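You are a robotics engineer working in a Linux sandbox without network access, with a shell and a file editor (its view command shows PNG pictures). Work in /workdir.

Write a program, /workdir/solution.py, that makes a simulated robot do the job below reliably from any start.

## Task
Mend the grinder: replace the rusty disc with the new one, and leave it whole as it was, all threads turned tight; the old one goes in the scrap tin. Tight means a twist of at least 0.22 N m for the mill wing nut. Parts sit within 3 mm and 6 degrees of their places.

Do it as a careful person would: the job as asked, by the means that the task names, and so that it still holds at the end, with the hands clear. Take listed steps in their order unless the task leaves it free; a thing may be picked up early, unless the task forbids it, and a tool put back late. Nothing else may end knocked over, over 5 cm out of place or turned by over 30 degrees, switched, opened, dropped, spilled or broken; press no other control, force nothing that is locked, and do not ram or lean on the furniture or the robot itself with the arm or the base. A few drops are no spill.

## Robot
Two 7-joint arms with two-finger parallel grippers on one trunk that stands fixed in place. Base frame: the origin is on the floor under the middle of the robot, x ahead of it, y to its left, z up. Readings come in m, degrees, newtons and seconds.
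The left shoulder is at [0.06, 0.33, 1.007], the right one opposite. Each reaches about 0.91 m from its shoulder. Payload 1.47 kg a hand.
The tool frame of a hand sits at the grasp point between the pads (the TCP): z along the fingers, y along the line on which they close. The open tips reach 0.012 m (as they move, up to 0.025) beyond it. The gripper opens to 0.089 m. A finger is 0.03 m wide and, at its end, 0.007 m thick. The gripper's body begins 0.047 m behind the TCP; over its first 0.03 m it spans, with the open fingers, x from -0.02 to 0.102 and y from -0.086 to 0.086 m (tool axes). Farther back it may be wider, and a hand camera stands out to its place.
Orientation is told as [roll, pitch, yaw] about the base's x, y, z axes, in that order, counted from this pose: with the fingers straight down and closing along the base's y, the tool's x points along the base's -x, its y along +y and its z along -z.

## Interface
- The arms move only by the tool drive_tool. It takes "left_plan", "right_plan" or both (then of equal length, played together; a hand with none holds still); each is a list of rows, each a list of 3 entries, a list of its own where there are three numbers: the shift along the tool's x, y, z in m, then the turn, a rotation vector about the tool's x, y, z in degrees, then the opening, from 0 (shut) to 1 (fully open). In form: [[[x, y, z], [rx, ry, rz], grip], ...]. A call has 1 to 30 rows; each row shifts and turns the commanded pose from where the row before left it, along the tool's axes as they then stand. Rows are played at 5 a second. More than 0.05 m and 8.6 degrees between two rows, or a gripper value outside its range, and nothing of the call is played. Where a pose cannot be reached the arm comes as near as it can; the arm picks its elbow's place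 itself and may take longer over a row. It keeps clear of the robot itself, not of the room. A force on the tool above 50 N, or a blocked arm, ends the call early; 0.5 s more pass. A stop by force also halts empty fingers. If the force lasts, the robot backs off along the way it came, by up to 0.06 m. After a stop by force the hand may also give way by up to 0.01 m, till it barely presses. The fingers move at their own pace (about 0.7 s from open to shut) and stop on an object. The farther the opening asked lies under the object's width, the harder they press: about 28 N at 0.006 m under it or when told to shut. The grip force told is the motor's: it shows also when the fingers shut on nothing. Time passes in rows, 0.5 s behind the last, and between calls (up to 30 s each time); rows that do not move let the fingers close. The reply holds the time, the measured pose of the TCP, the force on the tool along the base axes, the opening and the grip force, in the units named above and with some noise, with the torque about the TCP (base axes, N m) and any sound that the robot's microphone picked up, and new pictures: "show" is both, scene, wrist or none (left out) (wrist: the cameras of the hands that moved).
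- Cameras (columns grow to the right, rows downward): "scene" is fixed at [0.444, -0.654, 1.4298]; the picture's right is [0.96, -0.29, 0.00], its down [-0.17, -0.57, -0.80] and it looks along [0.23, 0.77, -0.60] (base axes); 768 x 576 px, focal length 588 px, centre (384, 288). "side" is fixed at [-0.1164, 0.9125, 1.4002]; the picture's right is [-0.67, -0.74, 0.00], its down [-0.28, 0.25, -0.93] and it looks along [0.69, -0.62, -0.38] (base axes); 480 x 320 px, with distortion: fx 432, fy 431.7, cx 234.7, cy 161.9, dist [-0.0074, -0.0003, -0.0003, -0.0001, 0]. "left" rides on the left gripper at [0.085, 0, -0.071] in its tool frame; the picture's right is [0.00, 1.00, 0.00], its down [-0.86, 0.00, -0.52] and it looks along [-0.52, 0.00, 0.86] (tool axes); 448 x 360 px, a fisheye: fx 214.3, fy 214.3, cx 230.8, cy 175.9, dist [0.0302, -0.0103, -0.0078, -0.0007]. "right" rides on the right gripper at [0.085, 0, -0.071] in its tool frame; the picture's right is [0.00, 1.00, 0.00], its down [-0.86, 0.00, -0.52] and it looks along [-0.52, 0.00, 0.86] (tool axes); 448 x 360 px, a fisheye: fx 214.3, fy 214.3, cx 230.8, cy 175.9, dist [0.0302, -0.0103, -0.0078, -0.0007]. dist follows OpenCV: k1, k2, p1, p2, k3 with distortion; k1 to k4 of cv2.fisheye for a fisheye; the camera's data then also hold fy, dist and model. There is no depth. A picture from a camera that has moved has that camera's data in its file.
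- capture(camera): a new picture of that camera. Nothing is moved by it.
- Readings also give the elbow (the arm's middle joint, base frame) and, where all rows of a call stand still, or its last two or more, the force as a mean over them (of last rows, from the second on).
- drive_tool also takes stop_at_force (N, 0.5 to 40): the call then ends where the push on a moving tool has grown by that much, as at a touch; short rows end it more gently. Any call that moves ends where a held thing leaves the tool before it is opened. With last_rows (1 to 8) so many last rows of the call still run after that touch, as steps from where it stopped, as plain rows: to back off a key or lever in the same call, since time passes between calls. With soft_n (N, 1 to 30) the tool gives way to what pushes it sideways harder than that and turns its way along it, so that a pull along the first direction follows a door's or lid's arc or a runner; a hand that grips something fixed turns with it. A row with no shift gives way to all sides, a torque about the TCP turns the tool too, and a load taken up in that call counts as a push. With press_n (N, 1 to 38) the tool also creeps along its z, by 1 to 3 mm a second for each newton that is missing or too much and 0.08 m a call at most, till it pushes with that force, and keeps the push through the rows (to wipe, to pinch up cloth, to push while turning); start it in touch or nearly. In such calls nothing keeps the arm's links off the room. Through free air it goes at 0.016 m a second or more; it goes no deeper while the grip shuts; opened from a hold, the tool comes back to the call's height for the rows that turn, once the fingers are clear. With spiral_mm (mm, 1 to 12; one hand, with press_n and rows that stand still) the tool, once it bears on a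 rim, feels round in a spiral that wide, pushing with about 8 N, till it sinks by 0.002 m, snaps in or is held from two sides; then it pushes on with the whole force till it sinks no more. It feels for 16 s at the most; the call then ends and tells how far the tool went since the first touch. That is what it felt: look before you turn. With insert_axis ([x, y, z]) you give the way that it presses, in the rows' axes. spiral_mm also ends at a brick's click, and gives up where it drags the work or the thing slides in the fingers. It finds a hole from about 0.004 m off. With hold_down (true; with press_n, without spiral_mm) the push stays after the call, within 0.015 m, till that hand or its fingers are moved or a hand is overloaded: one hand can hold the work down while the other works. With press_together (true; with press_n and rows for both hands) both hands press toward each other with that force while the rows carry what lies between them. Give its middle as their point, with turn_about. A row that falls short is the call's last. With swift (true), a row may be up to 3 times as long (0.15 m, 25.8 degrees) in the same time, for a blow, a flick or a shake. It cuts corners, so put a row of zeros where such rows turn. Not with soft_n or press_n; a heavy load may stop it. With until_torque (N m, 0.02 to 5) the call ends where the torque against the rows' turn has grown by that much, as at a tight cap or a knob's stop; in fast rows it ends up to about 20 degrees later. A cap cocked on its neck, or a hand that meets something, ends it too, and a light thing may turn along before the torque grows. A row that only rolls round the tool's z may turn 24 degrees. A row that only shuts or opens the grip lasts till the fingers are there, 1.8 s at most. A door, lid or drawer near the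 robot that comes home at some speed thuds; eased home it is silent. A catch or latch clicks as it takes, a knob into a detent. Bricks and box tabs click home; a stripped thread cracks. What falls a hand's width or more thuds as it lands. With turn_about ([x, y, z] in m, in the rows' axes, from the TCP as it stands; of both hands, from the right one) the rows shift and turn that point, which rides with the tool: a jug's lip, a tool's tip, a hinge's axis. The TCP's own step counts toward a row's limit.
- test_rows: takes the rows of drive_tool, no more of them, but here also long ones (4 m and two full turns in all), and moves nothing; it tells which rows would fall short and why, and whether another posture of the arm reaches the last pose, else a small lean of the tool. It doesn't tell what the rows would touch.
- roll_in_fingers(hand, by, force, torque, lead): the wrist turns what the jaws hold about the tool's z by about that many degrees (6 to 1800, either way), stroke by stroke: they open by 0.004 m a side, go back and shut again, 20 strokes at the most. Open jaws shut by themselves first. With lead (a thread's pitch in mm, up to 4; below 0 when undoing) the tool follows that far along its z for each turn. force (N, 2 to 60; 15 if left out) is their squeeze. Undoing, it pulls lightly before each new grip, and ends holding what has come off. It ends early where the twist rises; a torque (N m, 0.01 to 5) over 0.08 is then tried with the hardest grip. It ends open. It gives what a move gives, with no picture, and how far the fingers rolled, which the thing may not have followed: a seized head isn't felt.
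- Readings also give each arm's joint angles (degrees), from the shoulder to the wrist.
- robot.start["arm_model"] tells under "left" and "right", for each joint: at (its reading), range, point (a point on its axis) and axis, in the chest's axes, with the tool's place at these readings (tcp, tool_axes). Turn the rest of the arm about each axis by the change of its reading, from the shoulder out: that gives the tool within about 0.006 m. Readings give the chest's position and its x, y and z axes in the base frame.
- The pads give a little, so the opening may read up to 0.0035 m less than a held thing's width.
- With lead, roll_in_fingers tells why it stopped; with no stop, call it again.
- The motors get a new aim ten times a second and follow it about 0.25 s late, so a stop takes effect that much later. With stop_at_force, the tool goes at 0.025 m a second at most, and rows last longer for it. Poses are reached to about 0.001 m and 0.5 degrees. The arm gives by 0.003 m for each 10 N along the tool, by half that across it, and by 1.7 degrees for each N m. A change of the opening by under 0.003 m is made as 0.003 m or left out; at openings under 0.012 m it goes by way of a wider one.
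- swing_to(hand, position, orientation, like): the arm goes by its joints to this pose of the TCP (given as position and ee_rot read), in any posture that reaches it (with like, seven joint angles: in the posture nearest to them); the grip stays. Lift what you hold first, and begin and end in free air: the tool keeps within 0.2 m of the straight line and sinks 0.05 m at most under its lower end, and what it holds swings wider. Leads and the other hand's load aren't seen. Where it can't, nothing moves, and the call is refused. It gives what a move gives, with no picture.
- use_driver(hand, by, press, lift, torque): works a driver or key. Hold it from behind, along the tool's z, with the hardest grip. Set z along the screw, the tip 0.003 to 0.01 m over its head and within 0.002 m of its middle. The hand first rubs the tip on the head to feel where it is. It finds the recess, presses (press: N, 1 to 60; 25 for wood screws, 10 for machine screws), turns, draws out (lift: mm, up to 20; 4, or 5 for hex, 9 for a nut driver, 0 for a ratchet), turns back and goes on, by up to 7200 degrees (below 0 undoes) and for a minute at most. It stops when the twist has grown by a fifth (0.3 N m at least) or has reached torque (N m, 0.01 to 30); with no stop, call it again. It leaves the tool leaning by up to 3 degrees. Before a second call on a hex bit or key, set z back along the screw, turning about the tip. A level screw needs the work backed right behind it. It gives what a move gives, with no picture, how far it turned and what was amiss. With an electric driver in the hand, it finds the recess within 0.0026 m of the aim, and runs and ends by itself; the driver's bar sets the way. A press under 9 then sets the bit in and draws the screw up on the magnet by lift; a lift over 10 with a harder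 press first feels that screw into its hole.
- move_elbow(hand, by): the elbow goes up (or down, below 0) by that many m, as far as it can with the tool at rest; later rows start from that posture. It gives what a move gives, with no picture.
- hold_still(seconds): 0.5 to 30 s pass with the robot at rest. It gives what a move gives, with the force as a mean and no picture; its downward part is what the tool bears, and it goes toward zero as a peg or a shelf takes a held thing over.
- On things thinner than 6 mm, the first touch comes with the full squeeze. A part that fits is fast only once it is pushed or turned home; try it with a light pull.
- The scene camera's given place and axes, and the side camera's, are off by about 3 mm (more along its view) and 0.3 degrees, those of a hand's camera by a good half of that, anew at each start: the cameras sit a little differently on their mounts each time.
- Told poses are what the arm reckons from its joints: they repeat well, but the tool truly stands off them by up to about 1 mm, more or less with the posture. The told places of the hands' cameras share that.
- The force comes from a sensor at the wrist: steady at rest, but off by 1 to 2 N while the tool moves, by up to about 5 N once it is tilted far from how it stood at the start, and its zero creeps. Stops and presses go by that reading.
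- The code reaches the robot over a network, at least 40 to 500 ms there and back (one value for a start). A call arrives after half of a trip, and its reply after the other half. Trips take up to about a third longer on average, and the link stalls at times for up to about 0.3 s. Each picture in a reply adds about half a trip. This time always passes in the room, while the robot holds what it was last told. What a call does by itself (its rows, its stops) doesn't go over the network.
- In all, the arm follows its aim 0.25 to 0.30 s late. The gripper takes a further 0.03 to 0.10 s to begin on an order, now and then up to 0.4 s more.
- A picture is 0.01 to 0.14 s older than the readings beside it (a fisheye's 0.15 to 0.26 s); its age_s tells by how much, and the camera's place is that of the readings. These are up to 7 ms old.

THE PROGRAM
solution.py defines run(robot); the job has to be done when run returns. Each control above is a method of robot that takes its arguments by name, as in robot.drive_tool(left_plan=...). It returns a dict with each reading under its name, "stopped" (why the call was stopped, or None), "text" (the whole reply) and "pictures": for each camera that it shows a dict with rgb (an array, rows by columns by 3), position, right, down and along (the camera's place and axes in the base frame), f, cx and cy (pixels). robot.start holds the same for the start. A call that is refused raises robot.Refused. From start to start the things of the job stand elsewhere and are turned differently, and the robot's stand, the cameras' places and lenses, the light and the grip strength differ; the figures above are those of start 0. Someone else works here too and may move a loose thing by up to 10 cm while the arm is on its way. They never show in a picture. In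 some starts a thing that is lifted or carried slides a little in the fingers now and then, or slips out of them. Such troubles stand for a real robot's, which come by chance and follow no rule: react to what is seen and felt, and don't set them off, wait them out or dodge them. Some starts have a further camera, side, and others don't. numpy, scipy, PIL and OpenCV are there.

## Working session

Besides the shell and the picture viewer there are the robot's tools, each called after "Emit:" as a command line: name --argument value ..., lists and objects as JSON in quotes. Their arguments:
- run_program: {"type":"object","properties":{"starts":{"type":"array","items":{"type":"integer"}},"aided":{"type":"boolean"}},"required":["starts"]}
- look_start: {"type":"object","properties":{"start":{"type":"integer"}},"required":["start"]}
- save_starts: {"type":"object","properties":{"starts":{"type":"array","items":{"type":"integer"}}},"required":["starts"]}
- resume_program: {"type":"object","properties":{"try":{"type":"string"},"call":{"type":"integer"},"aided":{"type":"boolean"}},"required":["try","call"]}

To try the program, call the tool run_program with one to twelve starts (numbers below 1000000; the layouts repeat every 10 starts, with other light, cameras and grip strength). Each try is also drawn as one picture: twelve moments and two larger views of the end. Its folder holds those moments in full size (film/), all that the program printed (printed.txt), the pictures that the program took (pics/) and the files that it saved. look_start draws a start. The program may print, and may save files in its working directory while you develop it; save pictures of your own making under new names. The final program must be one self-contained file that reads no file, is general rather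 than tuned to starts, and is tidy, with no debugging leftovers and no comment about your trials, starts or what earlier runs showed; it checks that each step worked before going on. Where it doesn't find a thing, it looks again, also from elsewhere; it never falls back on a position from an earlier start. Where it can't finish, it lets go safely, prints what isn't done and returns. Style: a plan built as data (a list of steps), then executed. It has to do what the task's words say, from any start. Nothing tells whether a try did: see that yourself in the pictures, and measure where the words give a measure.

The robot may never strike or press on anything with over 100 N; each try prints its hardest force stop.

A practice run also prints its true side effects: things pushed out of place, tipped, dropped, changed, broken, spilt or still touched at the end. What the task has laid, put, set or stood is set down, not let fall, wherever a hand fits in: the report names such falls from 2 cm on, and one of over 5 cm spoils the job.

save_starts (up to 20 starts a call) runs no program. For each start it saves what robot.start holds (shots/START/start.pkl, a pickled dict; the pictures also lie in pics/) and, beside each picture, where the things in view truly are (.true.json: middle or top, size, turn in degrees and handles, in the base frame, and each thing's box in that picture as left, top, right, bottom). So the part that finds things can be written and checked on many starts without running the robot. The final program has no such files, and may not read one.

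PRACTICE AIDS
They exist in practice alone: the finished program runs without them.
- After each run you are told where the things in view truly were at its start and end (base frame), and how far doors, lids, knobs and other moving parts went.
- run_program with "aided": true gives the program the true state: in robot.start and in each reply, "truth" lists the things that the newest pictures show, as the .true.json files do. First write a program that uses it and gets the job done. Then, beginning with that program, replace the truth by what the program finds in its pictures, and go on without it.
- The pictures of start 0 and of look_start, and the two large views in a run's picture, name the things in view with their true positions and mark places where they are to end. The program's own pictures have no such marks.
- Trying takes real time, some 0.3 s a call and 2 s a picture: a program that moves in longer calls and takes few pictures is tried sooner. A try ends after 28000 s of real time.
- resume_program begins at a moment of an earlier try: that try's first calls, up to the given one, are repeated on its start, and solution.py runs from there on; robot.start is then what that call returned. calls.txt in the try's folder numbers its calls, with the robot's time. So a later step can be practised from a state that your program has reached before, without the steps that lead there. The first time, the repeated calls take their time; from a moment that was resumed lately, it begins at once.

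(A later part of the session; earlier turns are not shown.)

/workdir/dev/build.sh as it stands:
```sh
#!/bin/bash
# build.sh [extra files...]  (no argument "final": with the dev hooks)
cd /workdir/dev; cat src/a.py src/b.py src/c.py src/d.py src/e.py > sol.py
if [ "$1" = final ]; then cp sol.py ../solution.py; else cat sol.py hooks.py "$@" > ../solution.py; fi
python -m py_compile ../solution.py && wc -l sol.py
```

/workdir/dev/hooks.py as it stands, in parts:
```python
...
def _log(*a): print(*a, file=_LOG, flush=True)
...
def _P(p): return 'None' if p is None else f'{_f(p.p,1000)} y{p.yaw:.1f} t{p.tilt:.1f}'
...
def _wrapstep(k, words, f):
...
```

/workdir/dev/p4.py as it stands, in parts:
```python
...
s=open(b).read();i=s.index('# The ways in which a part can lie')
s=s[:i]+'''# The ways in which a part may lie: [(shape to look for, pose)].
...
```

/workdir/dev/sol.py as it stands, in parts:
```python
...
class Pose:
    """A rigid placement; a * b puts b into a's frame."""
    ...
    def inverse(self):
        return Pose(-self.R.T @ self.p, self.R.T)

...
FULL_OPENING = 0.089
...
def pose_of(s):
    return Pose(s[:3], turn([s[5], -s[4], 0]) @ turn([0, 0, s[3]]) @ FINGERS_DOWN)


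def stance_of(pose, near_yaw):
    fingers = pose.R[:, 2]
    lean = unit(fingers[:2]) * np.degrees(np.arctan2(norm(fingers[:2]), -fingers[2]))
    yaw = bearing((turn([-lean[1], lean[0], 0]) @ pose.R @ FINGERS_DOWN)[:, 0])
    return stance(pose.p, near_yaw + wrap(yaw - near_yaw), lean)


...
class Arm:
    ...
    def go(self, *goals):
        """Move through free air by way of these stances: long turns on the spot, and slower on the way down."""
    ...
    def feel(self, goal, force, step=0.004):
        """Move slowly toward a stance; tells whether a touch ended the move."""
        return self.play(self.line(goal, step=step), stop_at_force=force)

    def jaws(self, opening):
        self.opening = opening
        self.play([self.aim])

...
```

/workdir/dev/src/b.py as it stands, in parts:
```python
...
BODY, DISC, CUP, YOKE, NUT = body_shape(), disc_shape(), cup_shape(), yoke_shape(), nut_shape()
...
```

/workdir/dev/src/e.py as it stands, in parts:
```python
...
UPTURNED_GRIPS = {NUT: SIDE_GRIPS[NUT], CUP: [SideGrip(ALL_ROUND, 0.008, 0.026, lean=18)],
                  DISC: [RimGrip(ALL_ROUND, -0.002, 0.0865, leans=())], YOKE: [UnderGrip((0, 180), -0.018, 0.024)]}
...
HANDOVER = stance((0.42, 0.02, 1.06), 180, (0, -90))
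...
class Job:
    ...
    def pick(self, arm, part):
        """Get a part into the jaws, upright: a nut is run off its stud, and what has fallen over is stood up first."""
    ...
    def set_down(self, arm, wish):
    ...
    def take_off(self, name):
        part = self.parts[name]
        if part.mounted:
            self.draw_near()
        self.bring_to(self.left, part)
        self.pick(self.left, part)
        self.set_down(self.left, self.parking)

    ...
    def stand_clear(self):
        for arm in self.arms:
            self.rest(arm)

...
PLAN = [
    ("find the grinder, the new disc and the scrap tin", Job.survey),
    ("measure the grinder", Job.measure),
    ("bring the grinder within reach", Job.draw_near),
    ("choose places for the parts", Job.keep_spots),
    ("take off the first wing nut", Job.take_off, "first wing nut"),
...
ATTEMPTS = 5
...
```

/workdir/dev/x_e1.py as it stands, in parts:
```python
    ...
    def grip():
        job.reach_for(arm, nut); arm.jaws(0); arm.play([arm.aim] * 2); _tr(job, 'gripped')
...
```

```bash
cd /workdir/dev; cat src/d.py; cat hooks.py; cat res.py; cat x_flip.py; cat x_top.py; cat x_drop2.py; cat f2.py; cat lg3.py; ls ../runs | tail -30
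```

```text
# ---------------------------------------------------------------- arms

# A stance is [x, y, z, yaw, lean x, lean y] of a tool. Its yaw runs on past 180; the lean is where the fingers point.
FINGERS_DOWN = np.diag([-1.0, 1.0, -1.0])
FULL_OPENING = 0.089


def stance(p, yaw, lean=(0, 0)):
    return np.array([*p, yaw, *lean], float)


def raised(s, height, yaw=0.0):
    return s + [0, 0, height, yaw, 0, 0]


def pose_of(s):
    return Pose(s[:3], turn([s[5], -s[4], 0]) @ turn([0, 0, s[3]]) @ FINGERS_DOWN)


def stance_of(pose, near_yaw):
    fingers = pose.R[:, 2]
    lean = unit(fingers[:2]) * np.degrees(np.arctan2(norm(fingers[:2]), -fingers[2]))
    yaw = bearing((turn([-lean[1], lean[0], 0]) @ pose.R @ FINGERS_DOWN)[:, 0])
    return stance(pose.p, near_yaw + wrap(yaw - near_yaw), lean)


def camera_of(picture):
    return Pose(picture["position"], np.stack([picture[k] for k in ("right", "down", "along")], 1))


class Arm:
    """One arm with its gripper and camera. Rows count from the commanded stance, so that is kept as aim."""

    def __init__(self, robot, hand):
        self.robot, self.hand = robot, hand
        self.side = 1 if hand == "left" else -1
        self.shoulder = np.array(robot.start["chest position"]) + (0.06, 0.33 * self.side, 0)
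        self.read(robot.start)
        self.aim, self.opening = self.now.copy(), self.width
        self.tool_in_camera = camera_of(robot.start["pictures"][hand]).inverse() * self.tool
        self.mount = np.zeros(6)
        self.load, self.held = None, None  # the part in the jaws, and its pose in the tool's frame

    def read(self, reply):
        def reading(name):
            return np.array(reply[f"{self.hand}_{name}"], float)

        rotation = Rotation.from_euler("xyz", reading("ee_rot"), degrees=True).as_matrix()
        self.tool = Pose(reading("position"), rotation @ FINGERS_DOWN)
        self.width, self.force, self.twist = float(reading("width")), reading("wrist_force"), reading("wrist_torque")[2]
        self.joints = reading("joint angles")
        roll = self.side * self.joints[6]
        self.now = stance_of(self.tool, 180 * self.side + roll)
        self.yaw_range = self.now[3] - roll + np.array([-168, 168])

    def look(self):
        picture = self.robot.capture(camera=self.hand)["pictures"][self.hand]
        told = camera_of(picture)
        return View(picture, told, told * self.tool_in_camera, self.width, self.mount)

    def outward(self, p):
        return unit(p[:2] - self.shoulder[:2])

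    def easy_yaw(self, p):
        """The yaw at this place that leaves the wrist about in the middle of its range."""
        return 180 * self.side + bearing(self.outward(p))

    def spare_reach(self, s):
        """How much farther out the tool could go, with a margin."""
        fingers = pose_of(s).R[:, 2]
        flange = s[:3] - 0.247 * fingers - self.shoulder
        wrist = flange - 0.076 * unit(flange - (flange @ fingers) * fingers)
        return np.sqrt(max(0.6488 ** 2 - wrist[2] ** 2, 0)) - 0.008 - norm(wrist[:2])

    def leaned(self, s, direction=None):
        """The stance, leaned outward (or that way) just enough to be in reach."""
        step = np.r_[0, 0, 0, 0, self.outward(s) if direction is None else direction]
        return next((s + k * step for k in range(60) if self.spare_reach(s + k * step) >= 0), s + 60 * step)

    def drawn_in(self, s):
        """The stance, moved toward the shoulder just enough to be in reach."""
        return s + np.r_[min(self.spare_reach(s), 0) * self.outward(s), 0, 0, 0, 0]

    def play(self, way, **options):
        """Drive through these stances, one to a row. Tells whether the move was stopped."""
        for first in range(0, len(way), 30):
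            rows, last = [], pose_of(self.aim)
            for self.aim in way[first:first + 30]:
                step, last = last.inverse() * pose_of(self.aim), pose_of(self.aim)
                rows.append([step.p.tolist(), Rotation.from_matrix(step.R).as_rotvec(degrees=True).tolist(),
                             min(self.opening / FULL_OPENING, 1.0)])
            reply = self.robot.drive_tool(**{self.hand + "_plan": rows}, **options)
            self.read(reply)
            stopped = bool(reply["stopped"])
            miss = self.now - self.aim
            short = norm(miss[:3]) > (10 + norm(self.force)) * MM or norm(miss[3:]) > 5  # the arm gives under a load
            if stopped or short or "press_n" in options:
                self.aim = self.now.copy()
            if self.load and self.width < 0.01:
                part, self.load = self.load, None
                part.pose, part.lost = self.tool * self.held, True
                raise Setback(f"the {part.name} slipped out of the fingers")
            if stopped:
                return True
            if short and "press_n" not in options:
                raise Setback(f"the {self.hand} arm fell short of its aim")
        return False

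    def line(self, goal, start=None, step=0.035, angle=8.0):
        start = self.aim if start is None else start
        change = goal - start
        count = int(np.ceil(max(norm(change[:3]) / step, norm(change[3:]) / angle, 1e-9)))
        return [start + change * (k + 1) / count for k in range(count)]

    def go(self, *goals):
        """Move through free air by way of these stances: long turns on the spot, and slower on the way down."""
        way = [self.aim]
        for goal in goals:
            if abs(goal[3] - way[-1][3]) > 60:
                way += self.line(raised(way[-1], 0, goal[3] - way[-1][3]), way[-1], angle=22.5)
            way += self.line(goal, way[-1], step=0.018 if way[-1][2] - goal[2] > norm((goal - way[-1])[:2]) else 0.035)
        if self.play(way[1:] + way[-1:]):
            raise Setback(f"the {self.hand} arm met something on its way")
        miss = self.now - self.aim  # a small one is mostly chance, a large one is not
        self.aim = self.aim + miss * (1.0 if norm(miss[:3]) > 2.5 * MM else 0.4)

    def feel(self, goal, force, step=0.004):
        """Move slowly toward a stance; tells whether a touch ended the move."""
        return self.play(self.line(goal, step=step), stop_at_force=force)

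    def jaws(self, opening):
        self.opening = opening
        self.play([self.aim])

    def unwind(self):
        """Swing to the posture with the shoulder in the middle of its range; the tool ends where it is."""
        orientation = Rotation.from_matrix(self.tool.R @ FINGERS_DOWN).as_euler("xyz", degrees=True)
        self.read(self.robot.swing_to(hand=self.hand, position=self.tool.p.tolist(), orientation=orientation.tolist(),
                                      like=[0, -20, 0, 110, 0, 90, float(self.joints[6])]))
        self.aim = self.now.copy()

    def twist_at_rest(self):
        self.play([self.aim] * 2)
        return self.twist




# ---- dev hooks
import pickle as _pk, sys as _sys, time as _tm, traceback as _tb
np.set_printoptions(suppress=True, linewidth=250, precision=2)
_LOG = open('log.txt', 'w'); _V = []; _S = dict(n=0, t=0, job=None, truth=None)
def _log(*a): print(*a, file=_LOG, flush=True)
def _f(v, k=1, d=1): return '[' + ' '.join(f'{x*k:.{d}f}' for x in np.ravel(v)) + ']'
def _P(p): return 'None' if p is None else f'{_f(p.p,1000)} y{p.yaw:.1f} t{p.tilt:.1f}'
def _who(k=2):
    f = _sys._getframe(k); o = []
    while f and len(o) < 3:
        if not f.f_code.co_name.startswith(('_', '<')): o.append(f.f_code.co_name)
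        f = f.f_back
    return '<'.join(o)
class _Robot:
    def __init__(s, r): s.r = r; s.start = r.start; s.Refused = r.Refused
    def __getattr__(s, n):
        def _call(**k):
            _S['n'] += 1; r = getattr(s.r, n)(**k)
            if r.get('truth'): _S['truth'] = r['truth']
            if 't' in r: _S['t'] = r['t']
            if n == 'drive_tool':
                a = _S['job'].left if 'left_plan' in k else _S['job'].right; h = a.hand; aim = a.aim.copy(); a.read(r); e = a.now - aim
                snd = [l[:100] for l in r['text'].split('\n') if any(w in l for w in ('sound', 'heard', 'spiral', 'short'))]
                _log(f"{_S['n']} {r['t']:.0f}s {h[0]} {_who()} n{len(k[h+'_plan'])} {_f(a.now[:3],1000)} y{a.now[3]:.0f} e{_f(e[:3],1000)}{_f(e[3:])} F{_f(a.force)} T{a.twist:.2f} w{a.width*1000:.1f} j{a.joints[0]:.0f}", (r['stopped'] or '')[:150], *snd, *([f"lean{_f(a.now[4:],1,0)} J{_f(r[h+'_joint angles'],1,0)}"] if norm(a.now[4:]) > 40 else []))
            return r
        return _call
_look = Arm.look
def _look2(s):
    v = _look(s); j = _S['job']; v.k = len(_V)
    _V.append(dict(picture={k: x for k, x in v.picture.items()}, told=(v.told.p, v.told.R), tool=(v.tool.p, v.tool.R), width=s.width, mount=s.mount.copy(), who=_who(), n=_S['n'], hand=s.hand, truth=_S['truth'], fits=[],
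                   state=_pk.loads(_pk.dumps(_state(j)))))
    _log(f"{_S['n']} LOOK {v.k} {_who()}")
    return v
Arm.look = _look2
_fit = fit
def fit(views, shapes, pose, *a, **k):
    p, sh = _fit(views, shapes, pose, *a, **k)
    name = {BODY: 'B', DISC: 'D', CUP: 'C', YOKE: 'Y', NUT: 'N', TIN: 'T', LYING_NUT: 'L', UPTURNED_NUT: 'U'}.get(shapes[0][0], '?'); tt = ''
    key = dict(B='fixed grinding', D='disc', C='cup', Y='yoke', N='nut', L='nut', U='nut').get(name, '##'); h = dict(B=.0745, D=.0105, C=.008, Y=.017, N=.011, L=.011, U=.011).get(name, 0)
    c = [t for t in (_S['truth'] or []) if key in t['name'] and 'centre' in t]
    if c:
        q = p.put([0, 0, h]); t = min(c, key=lambda t: norm(q - t['centre'])); tt = f"ERR {_f(q - t['centre'],1000)} y{wrap(p.yaw - t['yaw'], dict(B=360, D=60, C=1e-3).get(name, 180)):.1f} t{t.get('tilt')}"
    _log(f"    fit {_who()} {name} {_P(p)} share {sh:.2f} moved {_f(p.p - pose.p,1000)}", tt)
    for v in views:
        if hasattr(v, 'k'): _V[v.k]['fits'].append((name, len(shapes), p.p, p.R, sh, _who()))
    return p, sh
def _wrapstep(k, words, f):
    def _step(job, *a):
        _log(f"=== {words} (t={_S['t']:.0f}, call {_S['n']})"); ok = False
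        try: f(job, *a); ok = True
        except Exception as e:
            _log('!!!', type(e).__name__, e); raise
        finally:
            _pk.dump(_V, open('views.pkl', 'wb'))
            _pk.dump(dict(_state(job), step=k + ok, ok=ok), open(f"state_{_S['n']}.pkl", 'wb'))
    return _step
def _enc(v): return ('Pose', v.p, v.R) if isinstance(v, Pose) else ('Part', v.name) if isinstance(v, Part) else v
def _dec(j, v): return (Pose(v[1], v[2]) if v[0] == 'Pose' else j.parts[v[1]]) if isinstance(v, tuple) and v and isinstance(v[0], str) else v
def _state(j):
    return dict(job={k: _enc(getattr(j, k)) for k in ('grinder', 'home', 'tin', 'board', 'scrapped')},
                parts={n: {k: _enc(getattr(p, k)) for k in ('mounted', 'pose', 'seat', 'rise', 'lost', 'spot')} for n, p in j.parts.items()},
                arms={a.hand: {k: _enc(getattr(a, k)) for k in ('mount', 'aim', 'opening', 'load', 'held', 'tool_in_camera')} for a in j.arms})
def _restore(j, s):
    for o, d in [(j, s['job'])] + [(j.parts[n], d) for n, d in s['parts'].items()] + [(getattr(j, n), d) for n, d in s['arms'].items()]:
        for k, v in d.items(): setattr(o, k, _dec(j, v))
PLAN = [(w, _wrapstep(k, w, f), *a) for k, (w, f, *a) in enumerate(PLAN)]
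_RESUME = None
_init = Job.__init__
def _init2(s, robot):
    if _RESUME:
        robot.start = dict(robot.start); z = np.eye(3)
        robot.start['pictures'] = {h: dict(position=z[0], right=z[0], down=z[1], along=z[2]) for h in ('left', 'right')}
    _init(s, robot); _S['job'] = s
    if _RESUME:
        _restore(s, _RESUME)
        if not _RESUME['ok']:
            try: s.recover()
            except Setback as e: _log('!!! recover', e)
Job.__init__ = _init2
_recover = Job.recover
def _recover2(s):
    _log('--- recover')
    try: _recover(s)
    except Exception as e:
        _log('!!! recover', type(e).__name__, e); raise
    finally: _pk.dump(_V, open('views.pkl', 'wb'))
Job.recover = _recover2
_run = run
def run(robot):
    t0 = _tm.time()
    try: _run(_Robot(robot))
    except Exception: _log(_tb.format_exc()); raise
    finally: _pk.dump(_V, open('views.pkl', 'wb')); _log('mount', _S['job'].left.mount, 'real', round(_tm.time() - t0), 'sim', _S['t'])
# res.py RUN:CALL[:NSTEPS] ... [-e "stmts on s"]
import sys,pickle
args=sys.argv[1:];stm=[]
if '-e' in args: i=args.index('-e');stm=args[i+1:];args=args[:i]
S=[]
for a in args:
    run,call,*n=a.split(':');s=pickle.load(open(f'/workdir/runs/{run}/state_{call}.pkl','rb'));s['n']=int(n[0]) if n else 99
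    for kv in stm: exec(kv)
    S.append(s);print(run,s['step'],s['ok'])
open('/workdir/dev/x_res.py','w').write(f"""
_STATES = _pk.loads({pickle.dumps(S)!r})
_run3 = run
def run(robot):
    global _RESUME, PLAN
    _RESUME = min(_STATES, key=lambda s: sum(norm(s['arms'][h]['aim'][:3] - robot.start[h + '_position']) for h in ('left', 'right')))
    PLAN = PLAN[_RESUME['step']:][:_RESUME['n']]
    _run3(robot)
""")

def _flip(job):
    disc = job.parts['rusty disc']; arm = job.left
    job.slide_grinder(np.array([-0.01, 0.04]))
    job.pick(arm, disc); job.turn_over(disc); job.bring_to(arm, disc); job.pick(arm, disc); job.set_down(arm, job.right.shoulder)
PLAN[9] = ('flip', _wrapstep(9, 'flip', _flip)); ATTEMPTS = 1

# ---- top test: let the disc or the yoke fall from over the grinder, again and again
_rng = None; _count = [0]; _N = 7; _busy = [False]
_travel = Job.travel
def _travel2(s, arm, goal):
    global _rng
    if _rng is None: _rng = np.random.default_rng(int(abs(s.left.tool_in_camera.p[0] * 1e9 + s.left.aim[:3].sum() * 1e7)) % 2**31 + 11)
    part = arm.load
    if not part or part.shape not in (DISC, YOKE) or arm is s.right or _count[0] >= _N or part.fallen: return _travel(s, arm, goal)
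    _count[0] += 1
    a = _rng.uniform(0, 6.28); r = _rng.uniform(3, 32 if part.shape is DISC else 22)
    p = s.grinder.p + MM * np.array([r * np.cos(a), r * np.sin(a), 0])
    _travel(s, arm, arm.drawn_in(stance(np.r_[p[:2], s.level + SAFE_HEIGHT], arm.easy_yaw(p) + _rng.uniform(-60, 90))))
    real = arm.robot; z = [[0, 0, 0], [0, 0, 0]]
    real.drive_tool(**{arm.hand + '_plan': [[*z, (arm.width + .012) / FULL_OPENING]] * 3})
    try: arm.jaws(0)
    finally:
        real.capture(camera='scene'); name = part.name.split()[0]
        _log('DROP', part.name, 'r', round(r), [(_f(s.grinder.inverse().put(t['centre']), 1000, 0), t['yaw'], t.get('tilt')) for t in _S['truth'] if name in t['name']])
    raise Setback('test')
Job.travel = _travel2
ATTEMPTS = 12

# ---- drop test: open the fingers during some carries, then let the real recovery work
_rng = None; _done = set(); _ALT = None; _P_DROP = dict(nut=.3, yoke=.35, cup=.35, disc=.45)
_travel = Job.travel
def _travel2(s, arm, goal):
    global _rng, _ALT
    if _rng is None:
        _rng = np.random.default_rng(int(abs(s.left.tool_in_camera.p[0] * 1e9 + s.left.aim[:3].sum() * 1e7)) % 2**31 + 7); _ALT = False; _log('ALT', _ALT)
    part = arm.load
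    key = part and (part.name, 'insert' in _who(2))
    if not part or key in _done: return _travel(s, arm, goal)
    _done.add(key)
    if _rng.random() > _P_DROP[part.name.split()[-1]]: return _travel(s, arm, goal)
    real = arm.robot; k = int(_rng.integers(1, 10)); w = min(1, (arm.width + .012) / FULL_OPENING)
    class _R:
        def drive_tool(_, **kw):
            rows = kw[arm.hand + '_plan']; rows = rows[:k + 3]; n = len(rows)
            for r in rows[min(k, n - 1):]: r[2] = w
            real.drive_tool(**{arm.hand + '_plan': rows})
            r = real.drive_tool(**{arm.hand + '_plan': [[[0, 0, 0], [0, 0, 0], 0]]}); r['stopped'] = 'test drop'
            return r
    arm.robot = _R()
    try: _travel(s, arm, goal)
    finally:
        arm.robot = real; real.capture(camera='scene'); name = part.name.replace('first ', '').replace('second ', '')
        _log('DROP', part.name, key[1], 'row', k, 'grinder', _P(s.grinder), [(t['centre'], t['yaw'], t.get('tilt')) for t in _S['truth'] if name in t['name']])
Job.travel = _travel2
_grips = Part.grips.fget
Part.grips = property(lambda p: _grips(p)[::-1] if _ALT and not p.mounted and not p.fallen else _grips(p))
import sys,re
L=open(f'/workdir/runs/{sys.argv[1]}/log.txt').read().split('\n');best=None
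for x in L:
    if 'sight_caught' in x:
        sh=float(re.search(r'share (\S+)',x)[1])
        if not best or sh>best[0]: best=(sh,re.sub(r'moved \[.*?\]|    fit \S+','',x))
        continue
    if best: print('   caught',best[1]);best=None
    if x.startswith(('DROP','!!!')): print(x[:130])
    elif 'jaws<take' in x or 'slide_grinder n1 ' in x and 'jaws' in x or 'limit' in x: print('  ',re.sub(r' e\[.*?\]\[.*?\]|play<','',x)[:130])
# lg3.py RUN pattern nth before after [minshare]
import sys,re
run,pat,n,b,a=sys.argv[1:6];ms=float(sys.argv[6]) if len(sys.argv)>6 else .66
L=open(f'/workdir/runs/{run}/log.txt').read().split('\n')
def keep(x):
    if x.startswith('    fit'): return 'sight_grinder' not in x and (float(re.search(r'share (\S+)',x)[1])>ms or 'fit_one' not in x)
    return not ('jaws<' in x and 'take' not in x) and not x.startswith(('--- rec','===')) and 'go<let_go' not in x
L=[x for x in L if keep(x)];I=[i for i,x in enumerate(L) if re.search(pat,x)];i=I[int(n)-1];last=None
for x in L[max(0,i-int(b)):i+int(a)+1]:
    x=re.sub(r' moved \[.*?\]|play<|fit_one<|fit_loose<| T-?0.0\d|<find_part|<recover|<pick|<take_off|    fit','',x)
    x=re.sub(r' e\[(\S?\d\.\d ?){3}\]\[(\S?[0-2]\.\d ?){3}\]','',x);x=re.sub(r'stopped in row (\d+) \(\w+ hand\): (.{22}).*',r'STOP\1 \2',x)
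    print(x[:175])
022_start129
023_start122
024_start86
025_start120
026_start124
027_start126
028_start121
029_start127
030_start122
031_start128
032_start125
033_start130
033_start131
033_start132
033_start133
033_start134
033_start135
033_start136
033_start137
033_start138
033_start139
034_start135
035_start135
036_start135
037_start137
038_start133
039_start132
040_start130
041_start133
042_start137
```

```bash
cd /workdir/dev; ls ../runs/040_start130 | head -50; head -5 ../runs/040_start130/calls.txt; python f2.py 040_start130 | head -30; grep -n "DROP\|===\|!!!" ../runs/040_start130/log.txt | cut -c1-160 | head -30; sed -n 160,200p ../runs/040_start130/calls.txt | cut -c1-150
```

```text
calls.txt
film
film.png
log.txt
pics
printed.txt
solution.py
state_10.pkl
state_100.pkl
state_24.pkl
state_35.pkl
state_42.pkl
state_49.pkl
state_56.pkl
state_62.pkl
state_68.pkl
state_77.pkl
state_84.pkl
state_91.pkl
views.pkl
1 3.0 s drive_tool
2 6.8 s drive_tool
3 6.9 s capture
4 11.6 s drive_tool
5 11.7 s capture
   5 304s l jaws<take n1 [698.2 266.5 874.4] y129 F[-0.4 0.3 0.4] T0.00 w24.0 j17 
DROP yoke r 5 [('[50 -122 16]', -13.0, 0)]
!!! Setback the yoke slipped out of the fingers
   19 325s l jaws<take n1 [633.3 150.4 766.1] y107 F[-0.3 0.0 0.9] T0.00 w20.8 j25 
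DROP yoke r 20 [('[76 -54 17]', 130.0, 160)]
!!! Setback the yoke slipped out of the fingers
   35 353s l jaws<take n1 [711.4 160.9 792.8] y39 F[-0.3 -1.0 0.3] T-0.02 w0.0 j23 
!!! Setback the fingers missed the yoke
   42 365s l jaws<take n1 [710.4 160.2 792.8] y203 F[-0.4 -0.8 0.4] T-0.03 w0.0 j30 
!!! Setback the fingers missed the yoke
   49 377s l jaws<take n1 [712.7 165.2 790.4] y99 F[0.2 0.8 1.7] T0.01 w0.0 j18 
!!! Setback the fingers missed the yoke
   56 389s l jaws<take n1 [705.2 162.2 791.9] y7 F[0.0 -0.2 0.6] T-0.01 w0.0 j18 
!!! Setback the fingers missed the yoke
!!! Setback the fingers met something beside the yoke
   68 413s l jaws<take n1 [702.3 162.6 792.8] y173 F[-0.8 -3.4 0.0] T0.16 w0.0 j38 
!!! Setback the fingers missed the yoke
   77 429s l jaws<take n1 [709.4 168.0 794.0] y40 F[-0.1 -1.0 0.1] T-0.03 w0.0 j21 
!!! Setback the fingers missed the yoke
   84 440s l jaws<take n1 [709.1 168.7 791.9] y10 F[0.1 -0.3 0.4] T-0.01 w0.0 j16 
!!! Setback the fingers missed the yoke
   91 453s l jaws<take n1 [701.8 163.5 790.6] y206 F[-0.1 -1.9 0.1] T0.02 w0.0 j37 
!!! Setback the fingers missed the yoke
   100 470s l jaws<take n1 [702.1 169.5 793.8] y235 F[-0.1 -3.1 0.8] T0.00 w0.0 j43 
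!!! Setback the fingers missed the yoke
1:=== take off the yoke (t=0, call 0)
13:DROP yoke r 5 [('[50 -122 16]', -13.0, 0)]
14:!!! Setback the yoke slipped out of the fingers
30:=== take off the yoke (t=315, call 14)
42:DROP yoke r 20 [('[76 -54 17]', 130.0, 160)]
43:!!! Setback the yoke slipped out of the fingers
63:=== take off the yoke (t=336, call 28)
81:!!! Setback the fingers missed the yoke
85:=== take off the yoke (t=355, call 37)
96:!!! Setback the fingers missed the yoke
100:=== take off the yoke (t=367, call 44)
110:!!! Setback the fingers missed the yoke
114:=== take off the yoke (t=379, call 51)
125:!!! Setback the fingers missed the yoke
129:=== take off the yoke (t=391, call 58)
146:!!! Setback the fingers met something beside the yoke
149:=== take off the yoke (t=403, call 63)
159:!!! Setback the fingers missed the yoke
163:=== take off the yoke (t=415, call 70)
181:!!! Setback the fingers missed the yoke
185:=== take off the yoke (t=431, call 79)
196:!!! Setback the fingers missed the yoke
200:=== take off the yoke (t=442, call 86)
210:!!! Setback the fingers missed the yoke
214:=== take off the yoke (t=455, call 93)
232:!!! Setback the fingers missed the yoke
160 293.1 s drive_tool
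161 294.1 s drive_tool
162 295.2 s drive_tool
163 295.2 s capture
164 299.9 s drive_tool
165 299.9 s capture
166 301.1 s drive_tool
167 303.1 s drive_tool
168 304.1 s drive_tool
169 306.3 s drive_tool
170 307.4 s drive_tool
171 308.8 s drive_tool
172 310.0 s drive_tool
173 310.0 s capture
174 311.0 s drive_tool
175 312.2 s drive_tool
176 314.6 s drive_tool
177 314.6 s capture
178 320.5 s drive_tool
179 320.5 s capture
180 321.9 s drive_tool
181 323.9 s drive_tool
182 325.1 s drive_tool
183 326.1 s drive_tool
184 329.7 s drive_tool
185 331.1 s drive_tool
186 332.3 s drive_tool
187 332.4 s capture
188 333.4 s drive_tool
189 334.4 s drive_tool
190 336.2 s drive_tool
191 336.2 s capture
192 342.9 s drive_tool
193 342.9 s capture
194 347.9 s drive_tool
195 347.9 s capture
196 349.6 s drive_tool
197 351.6 s drive_tool
198 352.8 s drive_tool
199 353.8 s drive_tool
200 354.9 s drive_tool
```

```bash
cd /workdir/dev; python res.py 040_start130:24:1 && ./build.sh x_res.py
```

```text
040_start130 6 False
1721 sol.py
```

Emit:
resume_program --try "040_start130" --call 187 --aided true

```text
start 130: the program ran to its end; ended at 393 s after 35 calls; force stops 0; side effects: none; picture: runs/043_start130/film.png
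truly, at the start (base frame, m): spare corn grinder middle [0.694, 0.257, 0.801], turned -51.0 degrees; fixed grinding ring middle [0.708, 0.268, 0.804], turned -51.0 degrees; new disc middle [0.628, 0.059, 0.74], turned 76.0 degrees; brass thrust cup middle [0.708, 0.268, 0.838], turned -51.0 degrees; red mill yoke middle [0.708, 0.268, 0.865], turned -51.0 degrees; mill wing nut middle [0.667, 0.319, 0.867], turned -51.0 degrees; mill wing nut middle [0.749, 0.216, 0.867], turned -51.0 degrees; rusty disc middle [0.708, 0.268, 0.819], turned -51.0 degrees; scrap tin top [0.72, -0.203, 0.734], turned -92.0 degrees
truly, at the end (base frame, m): spare corn grinder middle [0.631, 0.3, 0.801], turned -34.0 degrees; fixed grinding ring middle [0.642, 0.315, 0.804], turned -35.0 degrees; new disc middle [0.628, 0.059, 0.74], turned 76.0 degrees; brass thrust cup middle [0.641, 0.315, 0.838], turned -51.0 degrees; red mill yoke middle [0.621, 0.505, 0.747], turned -103.0 degrees; mill wing nut middle [0.708, 0.438, 0.741], turned 10.0 degrees; mill wing nut middle [0.729, 0.499, 0.741], turned 44.0 degrees; rusty disc middle [0.641, 0.315, 0.819], turned -51.0 degrees; scrap tin top [0.72, -0.203, 0.734], turned -92.0 degrees; mill board middle [0.712, 0.143, 0.725], turned -92.0 degrees
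The grinder is mended and the rusty disc lies in the scrap tin.
```

```bash
cd /workdir/dev; grep -v "^    fit" ../runs/043_start130/log.txt | sed 's/play<//; s/ e\[[^]]*\]\[[^]]*\]//' | cut -c1-170 | head -70
```

```text
--- recover
1 333s l jaws<let_go n1 [688.4 249.2 926.4] y196 F[0.0 0.0 0.6] T-0.01 w18.0 j25 
2 334s l go<let_go n2 [688.6 248.4 958.5] y196 F[-0.3 0.1 0.4] T-0.01 w18.0 j24 
3 336s l go<travel n6 [688.2 248.3 925.9] y173 F[-0.1 0.1 0.2] T0.01 w18.0 j22 
4 LOOK 0 search<find_part<recover
5 340s l go<travel n9 [688.4 248.1 925.4] y272 F[-0.4 0.2 0.4] T0.00 w18.0 j32 
6 LOOK 1 search<find_part<recover
7 344s l go<travel n13 [688.0 247.8 925.9] y73 F[-0.4 0.3 0.4] T-0.01 w18.0 j11 
8 LOOK 2 search<find_part<recover
=== take off the yoke (t=344, call 8)
9 349s l go<travel n10 [697.7 267.5 878.8] y159 F[-0.4 0.1 0.5] T0.00 w46.0 j19 
10 LOOK 3 reach_for<slide_grinder<slide_away_from
11 350s l go<reach_for n2 [697.7 266.3 872.0] y159 F[-0.3 0.1 0.7] T0.00 w46.0 j19 
12 352s l feel<reach_for n7 [697.6 267.1 847.0] y159 F[-0.1 0.1 0.5] T0.00 w46.0 j19 
13 353s l jaws<slide_grinder n1 [697.6 267.4 847.1] y159 F[-0.5 -0.4 0.4] T-0.01 w28.0 j19 
14 358s l feel<slide_grinder n21 [639.7 314.3 847.3] y159 F[7.9 -3.8 0.3] T0.10 w28.0 j19 
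15 359s l slide_grinder<slide_away_from n1 [639.7 314.3 847.3] y159 F[0.3 -0.2 0.1] T0.04 w28.0 j19 
16 360s l jaws<let_go n1 [639.7 314.3 847.3] y159 F[-0.3 0.1 0.2] T0.00 w45.6 j19 
17 361s l go<let_go n2 [640.2 313.6 879.2] y159 F[-0.6 0.1 0.0] T-0.01 w45.6 j19 
18 LOOK 4 slide_grinder<slide_away_from<make_room
19 363s l go<travel n7 [639.8 314.1 925.7] y178 F[-0.3 0.0 0.6] T-0.01 w45.6 j21 
20 LOOK 5 search<find_grinder<slide_grinder
21 371s l go<travel n16 [691.8 186.3 814.0] y131 F[0.0 1.1 0.4] T0.01 w41.6 j21 
22 LOOK 6 reach_for<pick<take_off
23 375s l go<travel n16 [680.6 199.4 789.3] y132 F[-0.3 0.2 0.4] T0.00 w41.6 j20 
24 LOOK 7 reach_for<pick<take_off
25 376s l go<reach_for n2 [680.4 198.3 781.6] y132 F[-0.3 0.2 0.4] T-0.01 w41.6 j20 
26 378s l feel<reach_for n7 [680.9 197.7 756.7] y132 F[-0.3 0.2 0.6] T0.00 w41.6 j20 
27 379s l jaws<take n1 [680.7 197.7 756.6] y132 F[-0.6 0.1 1.4] T0.03 w24.0 j20 
28 380s l feel<take n2 [680.0 197.7 761.1] y132 F[-0.5 0.1 -1.4] T-0.01 w24.0 j20 
29 387s l go<travel n30 [619.8 503.3 781.9] y258 F[-0.3 -0.2 -1.3] T0.00 w24.0 j13 
30 LOOK 8 set_down<take_off<run
31 388s l go<set_down n2 [620.6 502.9 779.3] y258 F[-0.3 0.0 -1.2] T-0.01 w24.0 j13 
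32 390s l feel<set_down n8 [620.8 503.8 756.7] y257 F[-0.2 0.0 -1.1] T-0.01 w24.0 j12 stopped in row 8 (left hand): the force on the tool changed by as much as was asked;
33 392s l jaws<let_go n1 [621.0 503.9 756.8] y257 F[-0.2 0.0 0.2] T-0.01 w41.6 j12 
34 392s l go<let_go n2 [620.8 503.1 788.6] y257 F[0.0 -0.1 0.4] T-0.01 w41.6 j13 
35 LOOK 9 set_down<take_off<run
mount [ 0.06  2.49  0.45 -0.03 -0.09 -0.04] real 102 sim 392.5
```

View /workdir/runs/043_start130/film.png

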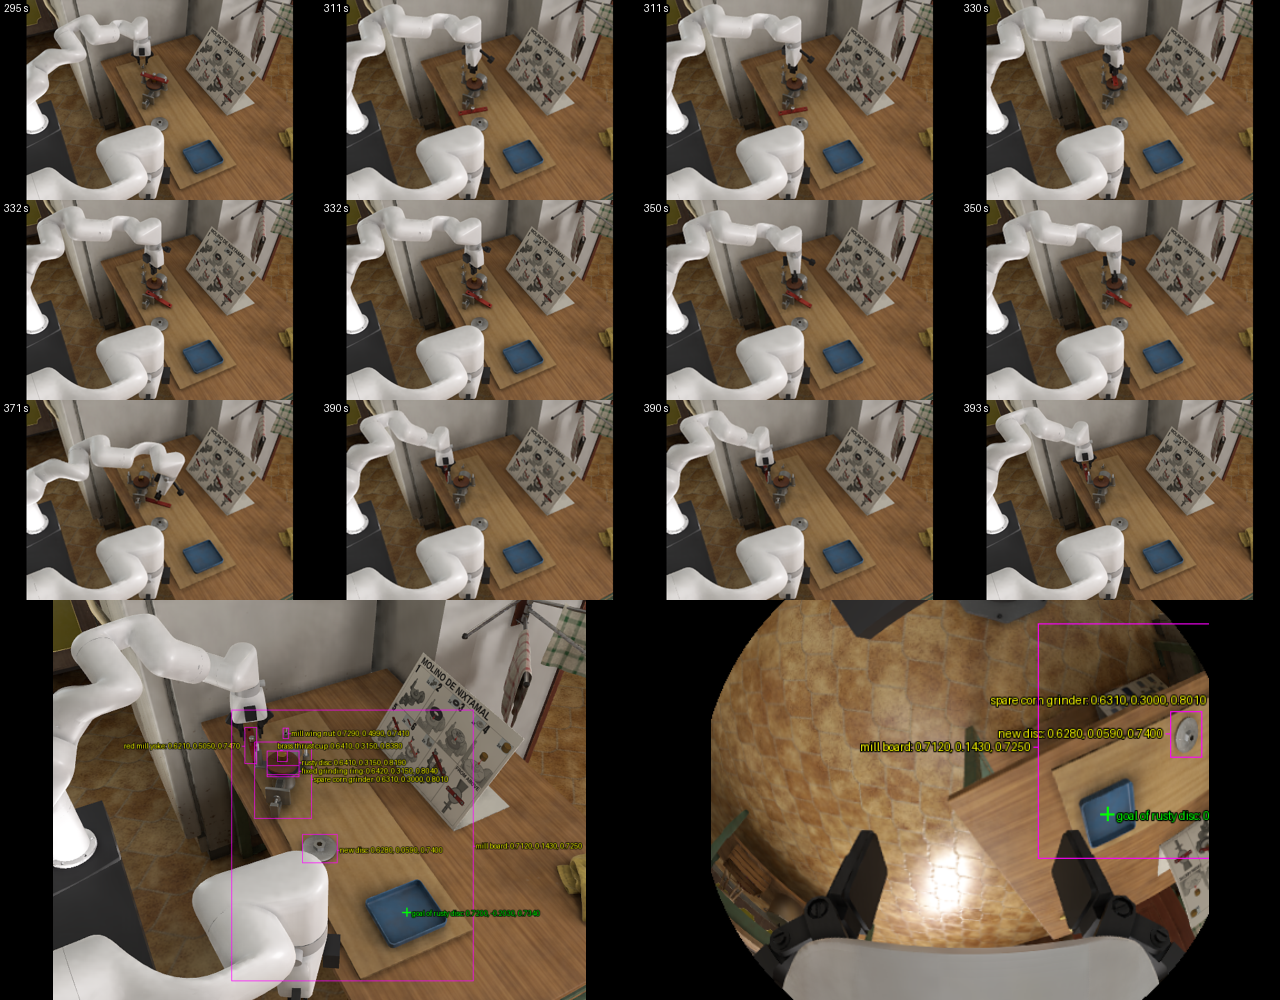

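```bash
cd /workdir/dev; cat > x_flip2.py <<'EOF'

_once = []
def _flipy(job):
    yoke = job.parts['yoke']; L, R = job.left, job.right
    if not _once:
        _once.append(1)
        job.pick(L, yoke); job.stand_clear(); L.go(HANDOVER)
        pose = L.tool * L.held; grip = UPTURNED_GRIPS[YOKE][0]
        R.opening = 0.045
        goal = min((stance_of(pose * Pose((0.036, 0, grip.z), yaw=y), -180) for y in (0, 180)), key=lambda s: abs(s[3] + 180))
        apart = np.r_[-0.06 * pose.R[:, 2], 0, 0, 0]
        R.go(goal + apart); R.feel(goal, 4); R.jaws(0)
        L.load, R.load, R.held = None, yoke, pose_of(goal).inverse() * pose
        L.jaws(FULL_OPENING); L.go(HANDOVER - apart); job.stand_clear()
        yoke.pose = R.tool * R.held
        _log('HELD', _P(yoke.pose))
        job.set_down(R, L.shoulder)
        _log('DOWN', _P(yoke.pose), [(t['centre'], t['yaw'], t.get('tilt')) for t in _S['truth'] if 'yoke' in t['name']])
    job.take_off('yoke')
PLAN[7] = ('flip', _wrapstep(7, 'flip', _flipy)); ATTEMPTS = 3
EOF
ls ../runs/043_start130/state*; tail -2 ../runs/043_start130/calls.txt; python res.py 043_start130:35:1 && ./build.sh x_flip2.py x_res.py
```

```text
../runs/043_start130/state_35.pkl
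221 392.5 s drive_tool
222 392.5 s capture
043_start130 7 True
1721 sol.py
```

Emit:
resume_program --try "043_start130" --call 222 --aided true

```text
start 130: the program ran to its end; ended at 559 s after 60 calls; force stops 0; side effects: none; picture: runs/044_start130/film.png
truly, at the start (base frame, m): spare corn grinder middle [0.694, 0.257, 0.801], turned -51.0 degrees; fixed grinding ring middle [0.708, 0.268, 0.804], turned -51.0 degrees; new disc middle [0.628, 0.059, 0.74], turned 76.0 degrees; brass thrust cup middle [0.708, 0.268, 0.838], turned -51.0 degrees; red mill yoke middle [0.708, 0.268, 0.865], turned -51.0 degrees; mill wing nut middle [0.667, 0.319, 0.867], turned -51.0 degrees; mill wing nut middle [0.749, 0.216, 0.867], turned -51.0 degrees; rusty disc middle [0.708, 0.268, 0.819], turned -51.0 degrees; scrap tin top [0.72, -0.203, 0.734], turned -92.0 degrees
truly, at the end (base frame, m): spare corn grinder middle [0.631, 0.3, 0.801], turned -34.0 degrees; fixed grinding ring middle [0.642, 0.315, 0.804], turned -35.0 degrees; new disc middle [0.628, 0.059, 0.74], turned 76.0 degrees; brass thrust cup middle [0.641, 0.315, 0.838], turned -50.0 degrees; red mill yoke middle [0.691, -0.034, 0.747], turned -95.0 degrees; mill wing nut middle [0.729, 0.499, 0.741], turned 44.0 degrees; rusty disc middle [0.641, 0.315, 0.819], turned -51.0 degrees; scrap tin top [0.72, -0.203, 0.734], turned -92.0 degrees
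flip: the hand doesn't get at the yoke
flip: the right arm fell short of its aim
flip: the right arm fell short of its aim
Not done: flip
```

```bash
cd /workdir/dev; grep -v "^    fit" ../runs/044_start130/log.txt | sed 's/play<//; s/ e\[[^]]*\]\[[^]]*\]//' | grep -v "LOOK\|let_go" | cut -c1-170 | head -90
```

```text
=== flip (t=0, call 0)
1 393s l go<travel n2 [620.7 503.6 797.7] y257 F[-0.2 0.0 0.6] T-0.01 w42.4 j13 
3 394s l go<reach_for n2 [622.1 503.0 781.4] y257 F[-0.3 0.1 0.5] T0.00 w42.4 j12 
4 396s l feel<reach_for n7 [621.8 503.4 757.4] y257 F[-0.2 0.0 0.4] T0.00 w42.4 j11 
5 398s l jaws<take n1 [621.7 503.3 757.6] y257 F[0.0 0.4 0.3] T0.01 w24.0 j11 
6 398s l feel<take n2 [622.8 503.3 761.8] y257 F[-0.2 0.1 -1.5] T-0.01 w24.0 j11 
7 402s l go<travel n16 [380.2 380.8 1061.1] y257 F[-0.2 0.1 -1.4] T-0.01 w24.0 j28 
8 406s l go<run n17 [419.8 20.0 1061.7] y180 F[0.4 6.5 -3.0] T-0.07 w24.0 j108  lean[1 -90] J[108 -81 -78 149 25 12 -10]
9 411s r go<run n20 [458.0 -83.9 1061.6] y-179 F[0.4 -0.2 0.2] T0.09 w44.8 j11  lean[-1 89] J[11 -1 -11 136 89 90 -44]
10 415s r feel<run n15 [456.3 -23.7 1061.7] y-179 F[0.2 -0.4 0.2] T0.06 w44.8 j16  lean[-1 89] J[16 -0 -6 134 96 83 -44]
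11 416s r jaws<run n1 [456.3 -23.8 1061.3] y-179 F[0.5 -0.4 0.1] T0.12 w24.0 j16  lean[-1 89] J[16 -0 -6 134 96 83 -44]
12 417s l jaws<run n1 [419.5 20.2 1062.2] y180 F[0.9 6.3 -1.3] T-0.13 w88.8 j108  lean[-0 -90] J[108 -80 -78 149 25 13 -10]
13 418s l go<run n3 [419.3 80.6 1060.0] y180 F[0.8 6.4 -1.1] T-0.10 w88.8 j95  lean[-0 -90] J[95 -80 -79 150 22 24 -8]
14 424s l go<travel n24 [380.8 380.3 1060.9] y180 F[-0.3 -0.3 0.3] T-0.01 w88.8 j58 
15 430s r go<travel n26 [380.8 -380.9 1059.0] y-179 F[-0.2 -0.6 -1.7] T-0.01 w24.0 j5 
HELD [344.8 -381.5 1041.0] y1.0 t180.0
16 435s r go<travel n23 [693.6 0.1 807.7] y-95 F[-0.3 -0.6 -1.4] T-0.01 w24.0 j32 
17 436s r go<set_down n2 [693.5 -0.3 804.8] y-95 F[-0.1 -0.4 -1.1] T-0.01 w24.0 j32 
18 438s r feel<set_down n8 [693.6 0.0 784.7] y-95 F[-0.2 -0.9 -1.3] T0.00 w24.0 j32 stopped in row 8 (right hand): the force on the tool changed by as much as was asked; 
22 446s r go<travel n19 [380.3 -380.7 1060.6] y-95 F[-0.1 -0.6 0.1] T-0.01 w41.6 j23 
23 451s l go<travel n18 [661.2 -18.6 926.1] y150 F[0.1 0.0 0.1] T0.00 w88.8 j37 
DOWN [689.5 -42.5 765.3] y-98.1 t160.0 [([0.691, -0.034, 0.747], -95.0, 180)]
25 457s l go<travel n18 [381.4 380.0 1059.9] y150 F[0.0 0.0 0.2] T0.00 w88.8 j32 
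26 461s r go<travel n18 [688.6 -48.3 814.1] y-98 F[-0.3 -0.8 0.3] T0.02 w41.6 j29 
28 465s r go<travel n7 [692.9 -29.9 791.5] y-95 F[-0.3 -0.9 0.2] T-0.01 w41.6 j35 
30 471s r go<travel n19 [380.6 -380.2 1060.7] y-95 F[-0.2 -0.7 0.0] T-0.01 w41.6 j36 
31 476s l go<travel n18 [663.5 -15.7 926.3] y150 F[0.0 0.2 0.4] T0.00 w88.8 j36 
33 481s l go<travel n18 [379.7 379.4 1059.3] y150 F[-0.4 0.2 0.3] T0.00 w88.8 j33 
34 486s r go<travel n18 [689.0 -47.9 814.9] y-99 F[-0.2 -0.7 0.1] T0.02 w41.6 j36 
36 491s r go<travel n18 [379.9 -381.1 1059.4] y-98 F[-0.1 -0.7 0.1] T-0.02 w41.6 j38 
37 495s l go<travel n18 [658.7 -23.6 926.4] y149 F[-0.2 0.0 0.3] T0.01 w88.8 j37 
39 501s l go<travel n18 [379.6 379.3 1060.2] y149 F[0.0 0.1 0.2] T0.01 w88.8 j33 
40 505s r go<travel n18 [688.7 -49.7 813.8] y-98 F[-0.1 -1.0 0.0] T0.01 w41.6 j37 
42 511s r go<travel n18 [379.4 -380.2 1059.5] y-98 F[0.0 -0.9 0.3] T0.00 w41.6 j40 
43 515s l go<travel n18 [658.6 -24.5 926.1] y149 F[0.0 0.3 0.4] T-0.01 w88.8 j38 
45 521s l go<travel n18 [379.6 379.5 1059.7] y149 F[0.1 -0.2 0.5] T-0.01 w88.8 j35 
46 525s r go<travel n18 [688.5 -49.7 814.0] y-98 F[0.0 -0.7 0.4] T0.03 w41.6 j39 
48 529s r go<travel n7 [693.5 -29.1 791.3] y-95 F[-0.1 -0.9 0.2] T-0.02 w41.6 j41 
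50 535s r go<travel n19 [379.2 -379.2 1060.0] y-95 F[0.2 -0.7 0.3] T-0.01 w41.6 j52 
51 539s l go<travel n18 [664.8 -13.8 925.6] y150 F[0.1 -0.1 0.6] T0.00 w88.8 j37 
!!! Setback the hand doesn't get at the yoke
--- recover
=== flip (t=542, call 53)
54 546s l go<travel n17 [378.6 378.8 1059.4] y151 F[0.1 0.2 0.5] T0.00 w88.8 j36 
55 550s r go<travel n18 [689.4 -48.4 814.8] y-99 F[0.1 -0.9 0.2] T0.03 w41.6 j168 
57 554s r go<travel n7 [692.3 -34.1 815.6] y-96 F[-0.7 -0.5 -0.1] T-0.01 w41.6 j175  right hand out of reach, approached as far as the arm can: row 4 (row 4: joint 1 at i
!!! Setback the right arm fell short of its aim
--- recover
!!! recover Setback the right arm fell short of its aim
60 559s r go<travel n18 [379.3 -380.9 1058.0] y-96 F[0.1 -0.8 0.0] T-0.01 w41.6 j93 
mount [ 0.06  2.49  0.45 -0.03 -0.09 -0.04] real 225 sim 559.3
```

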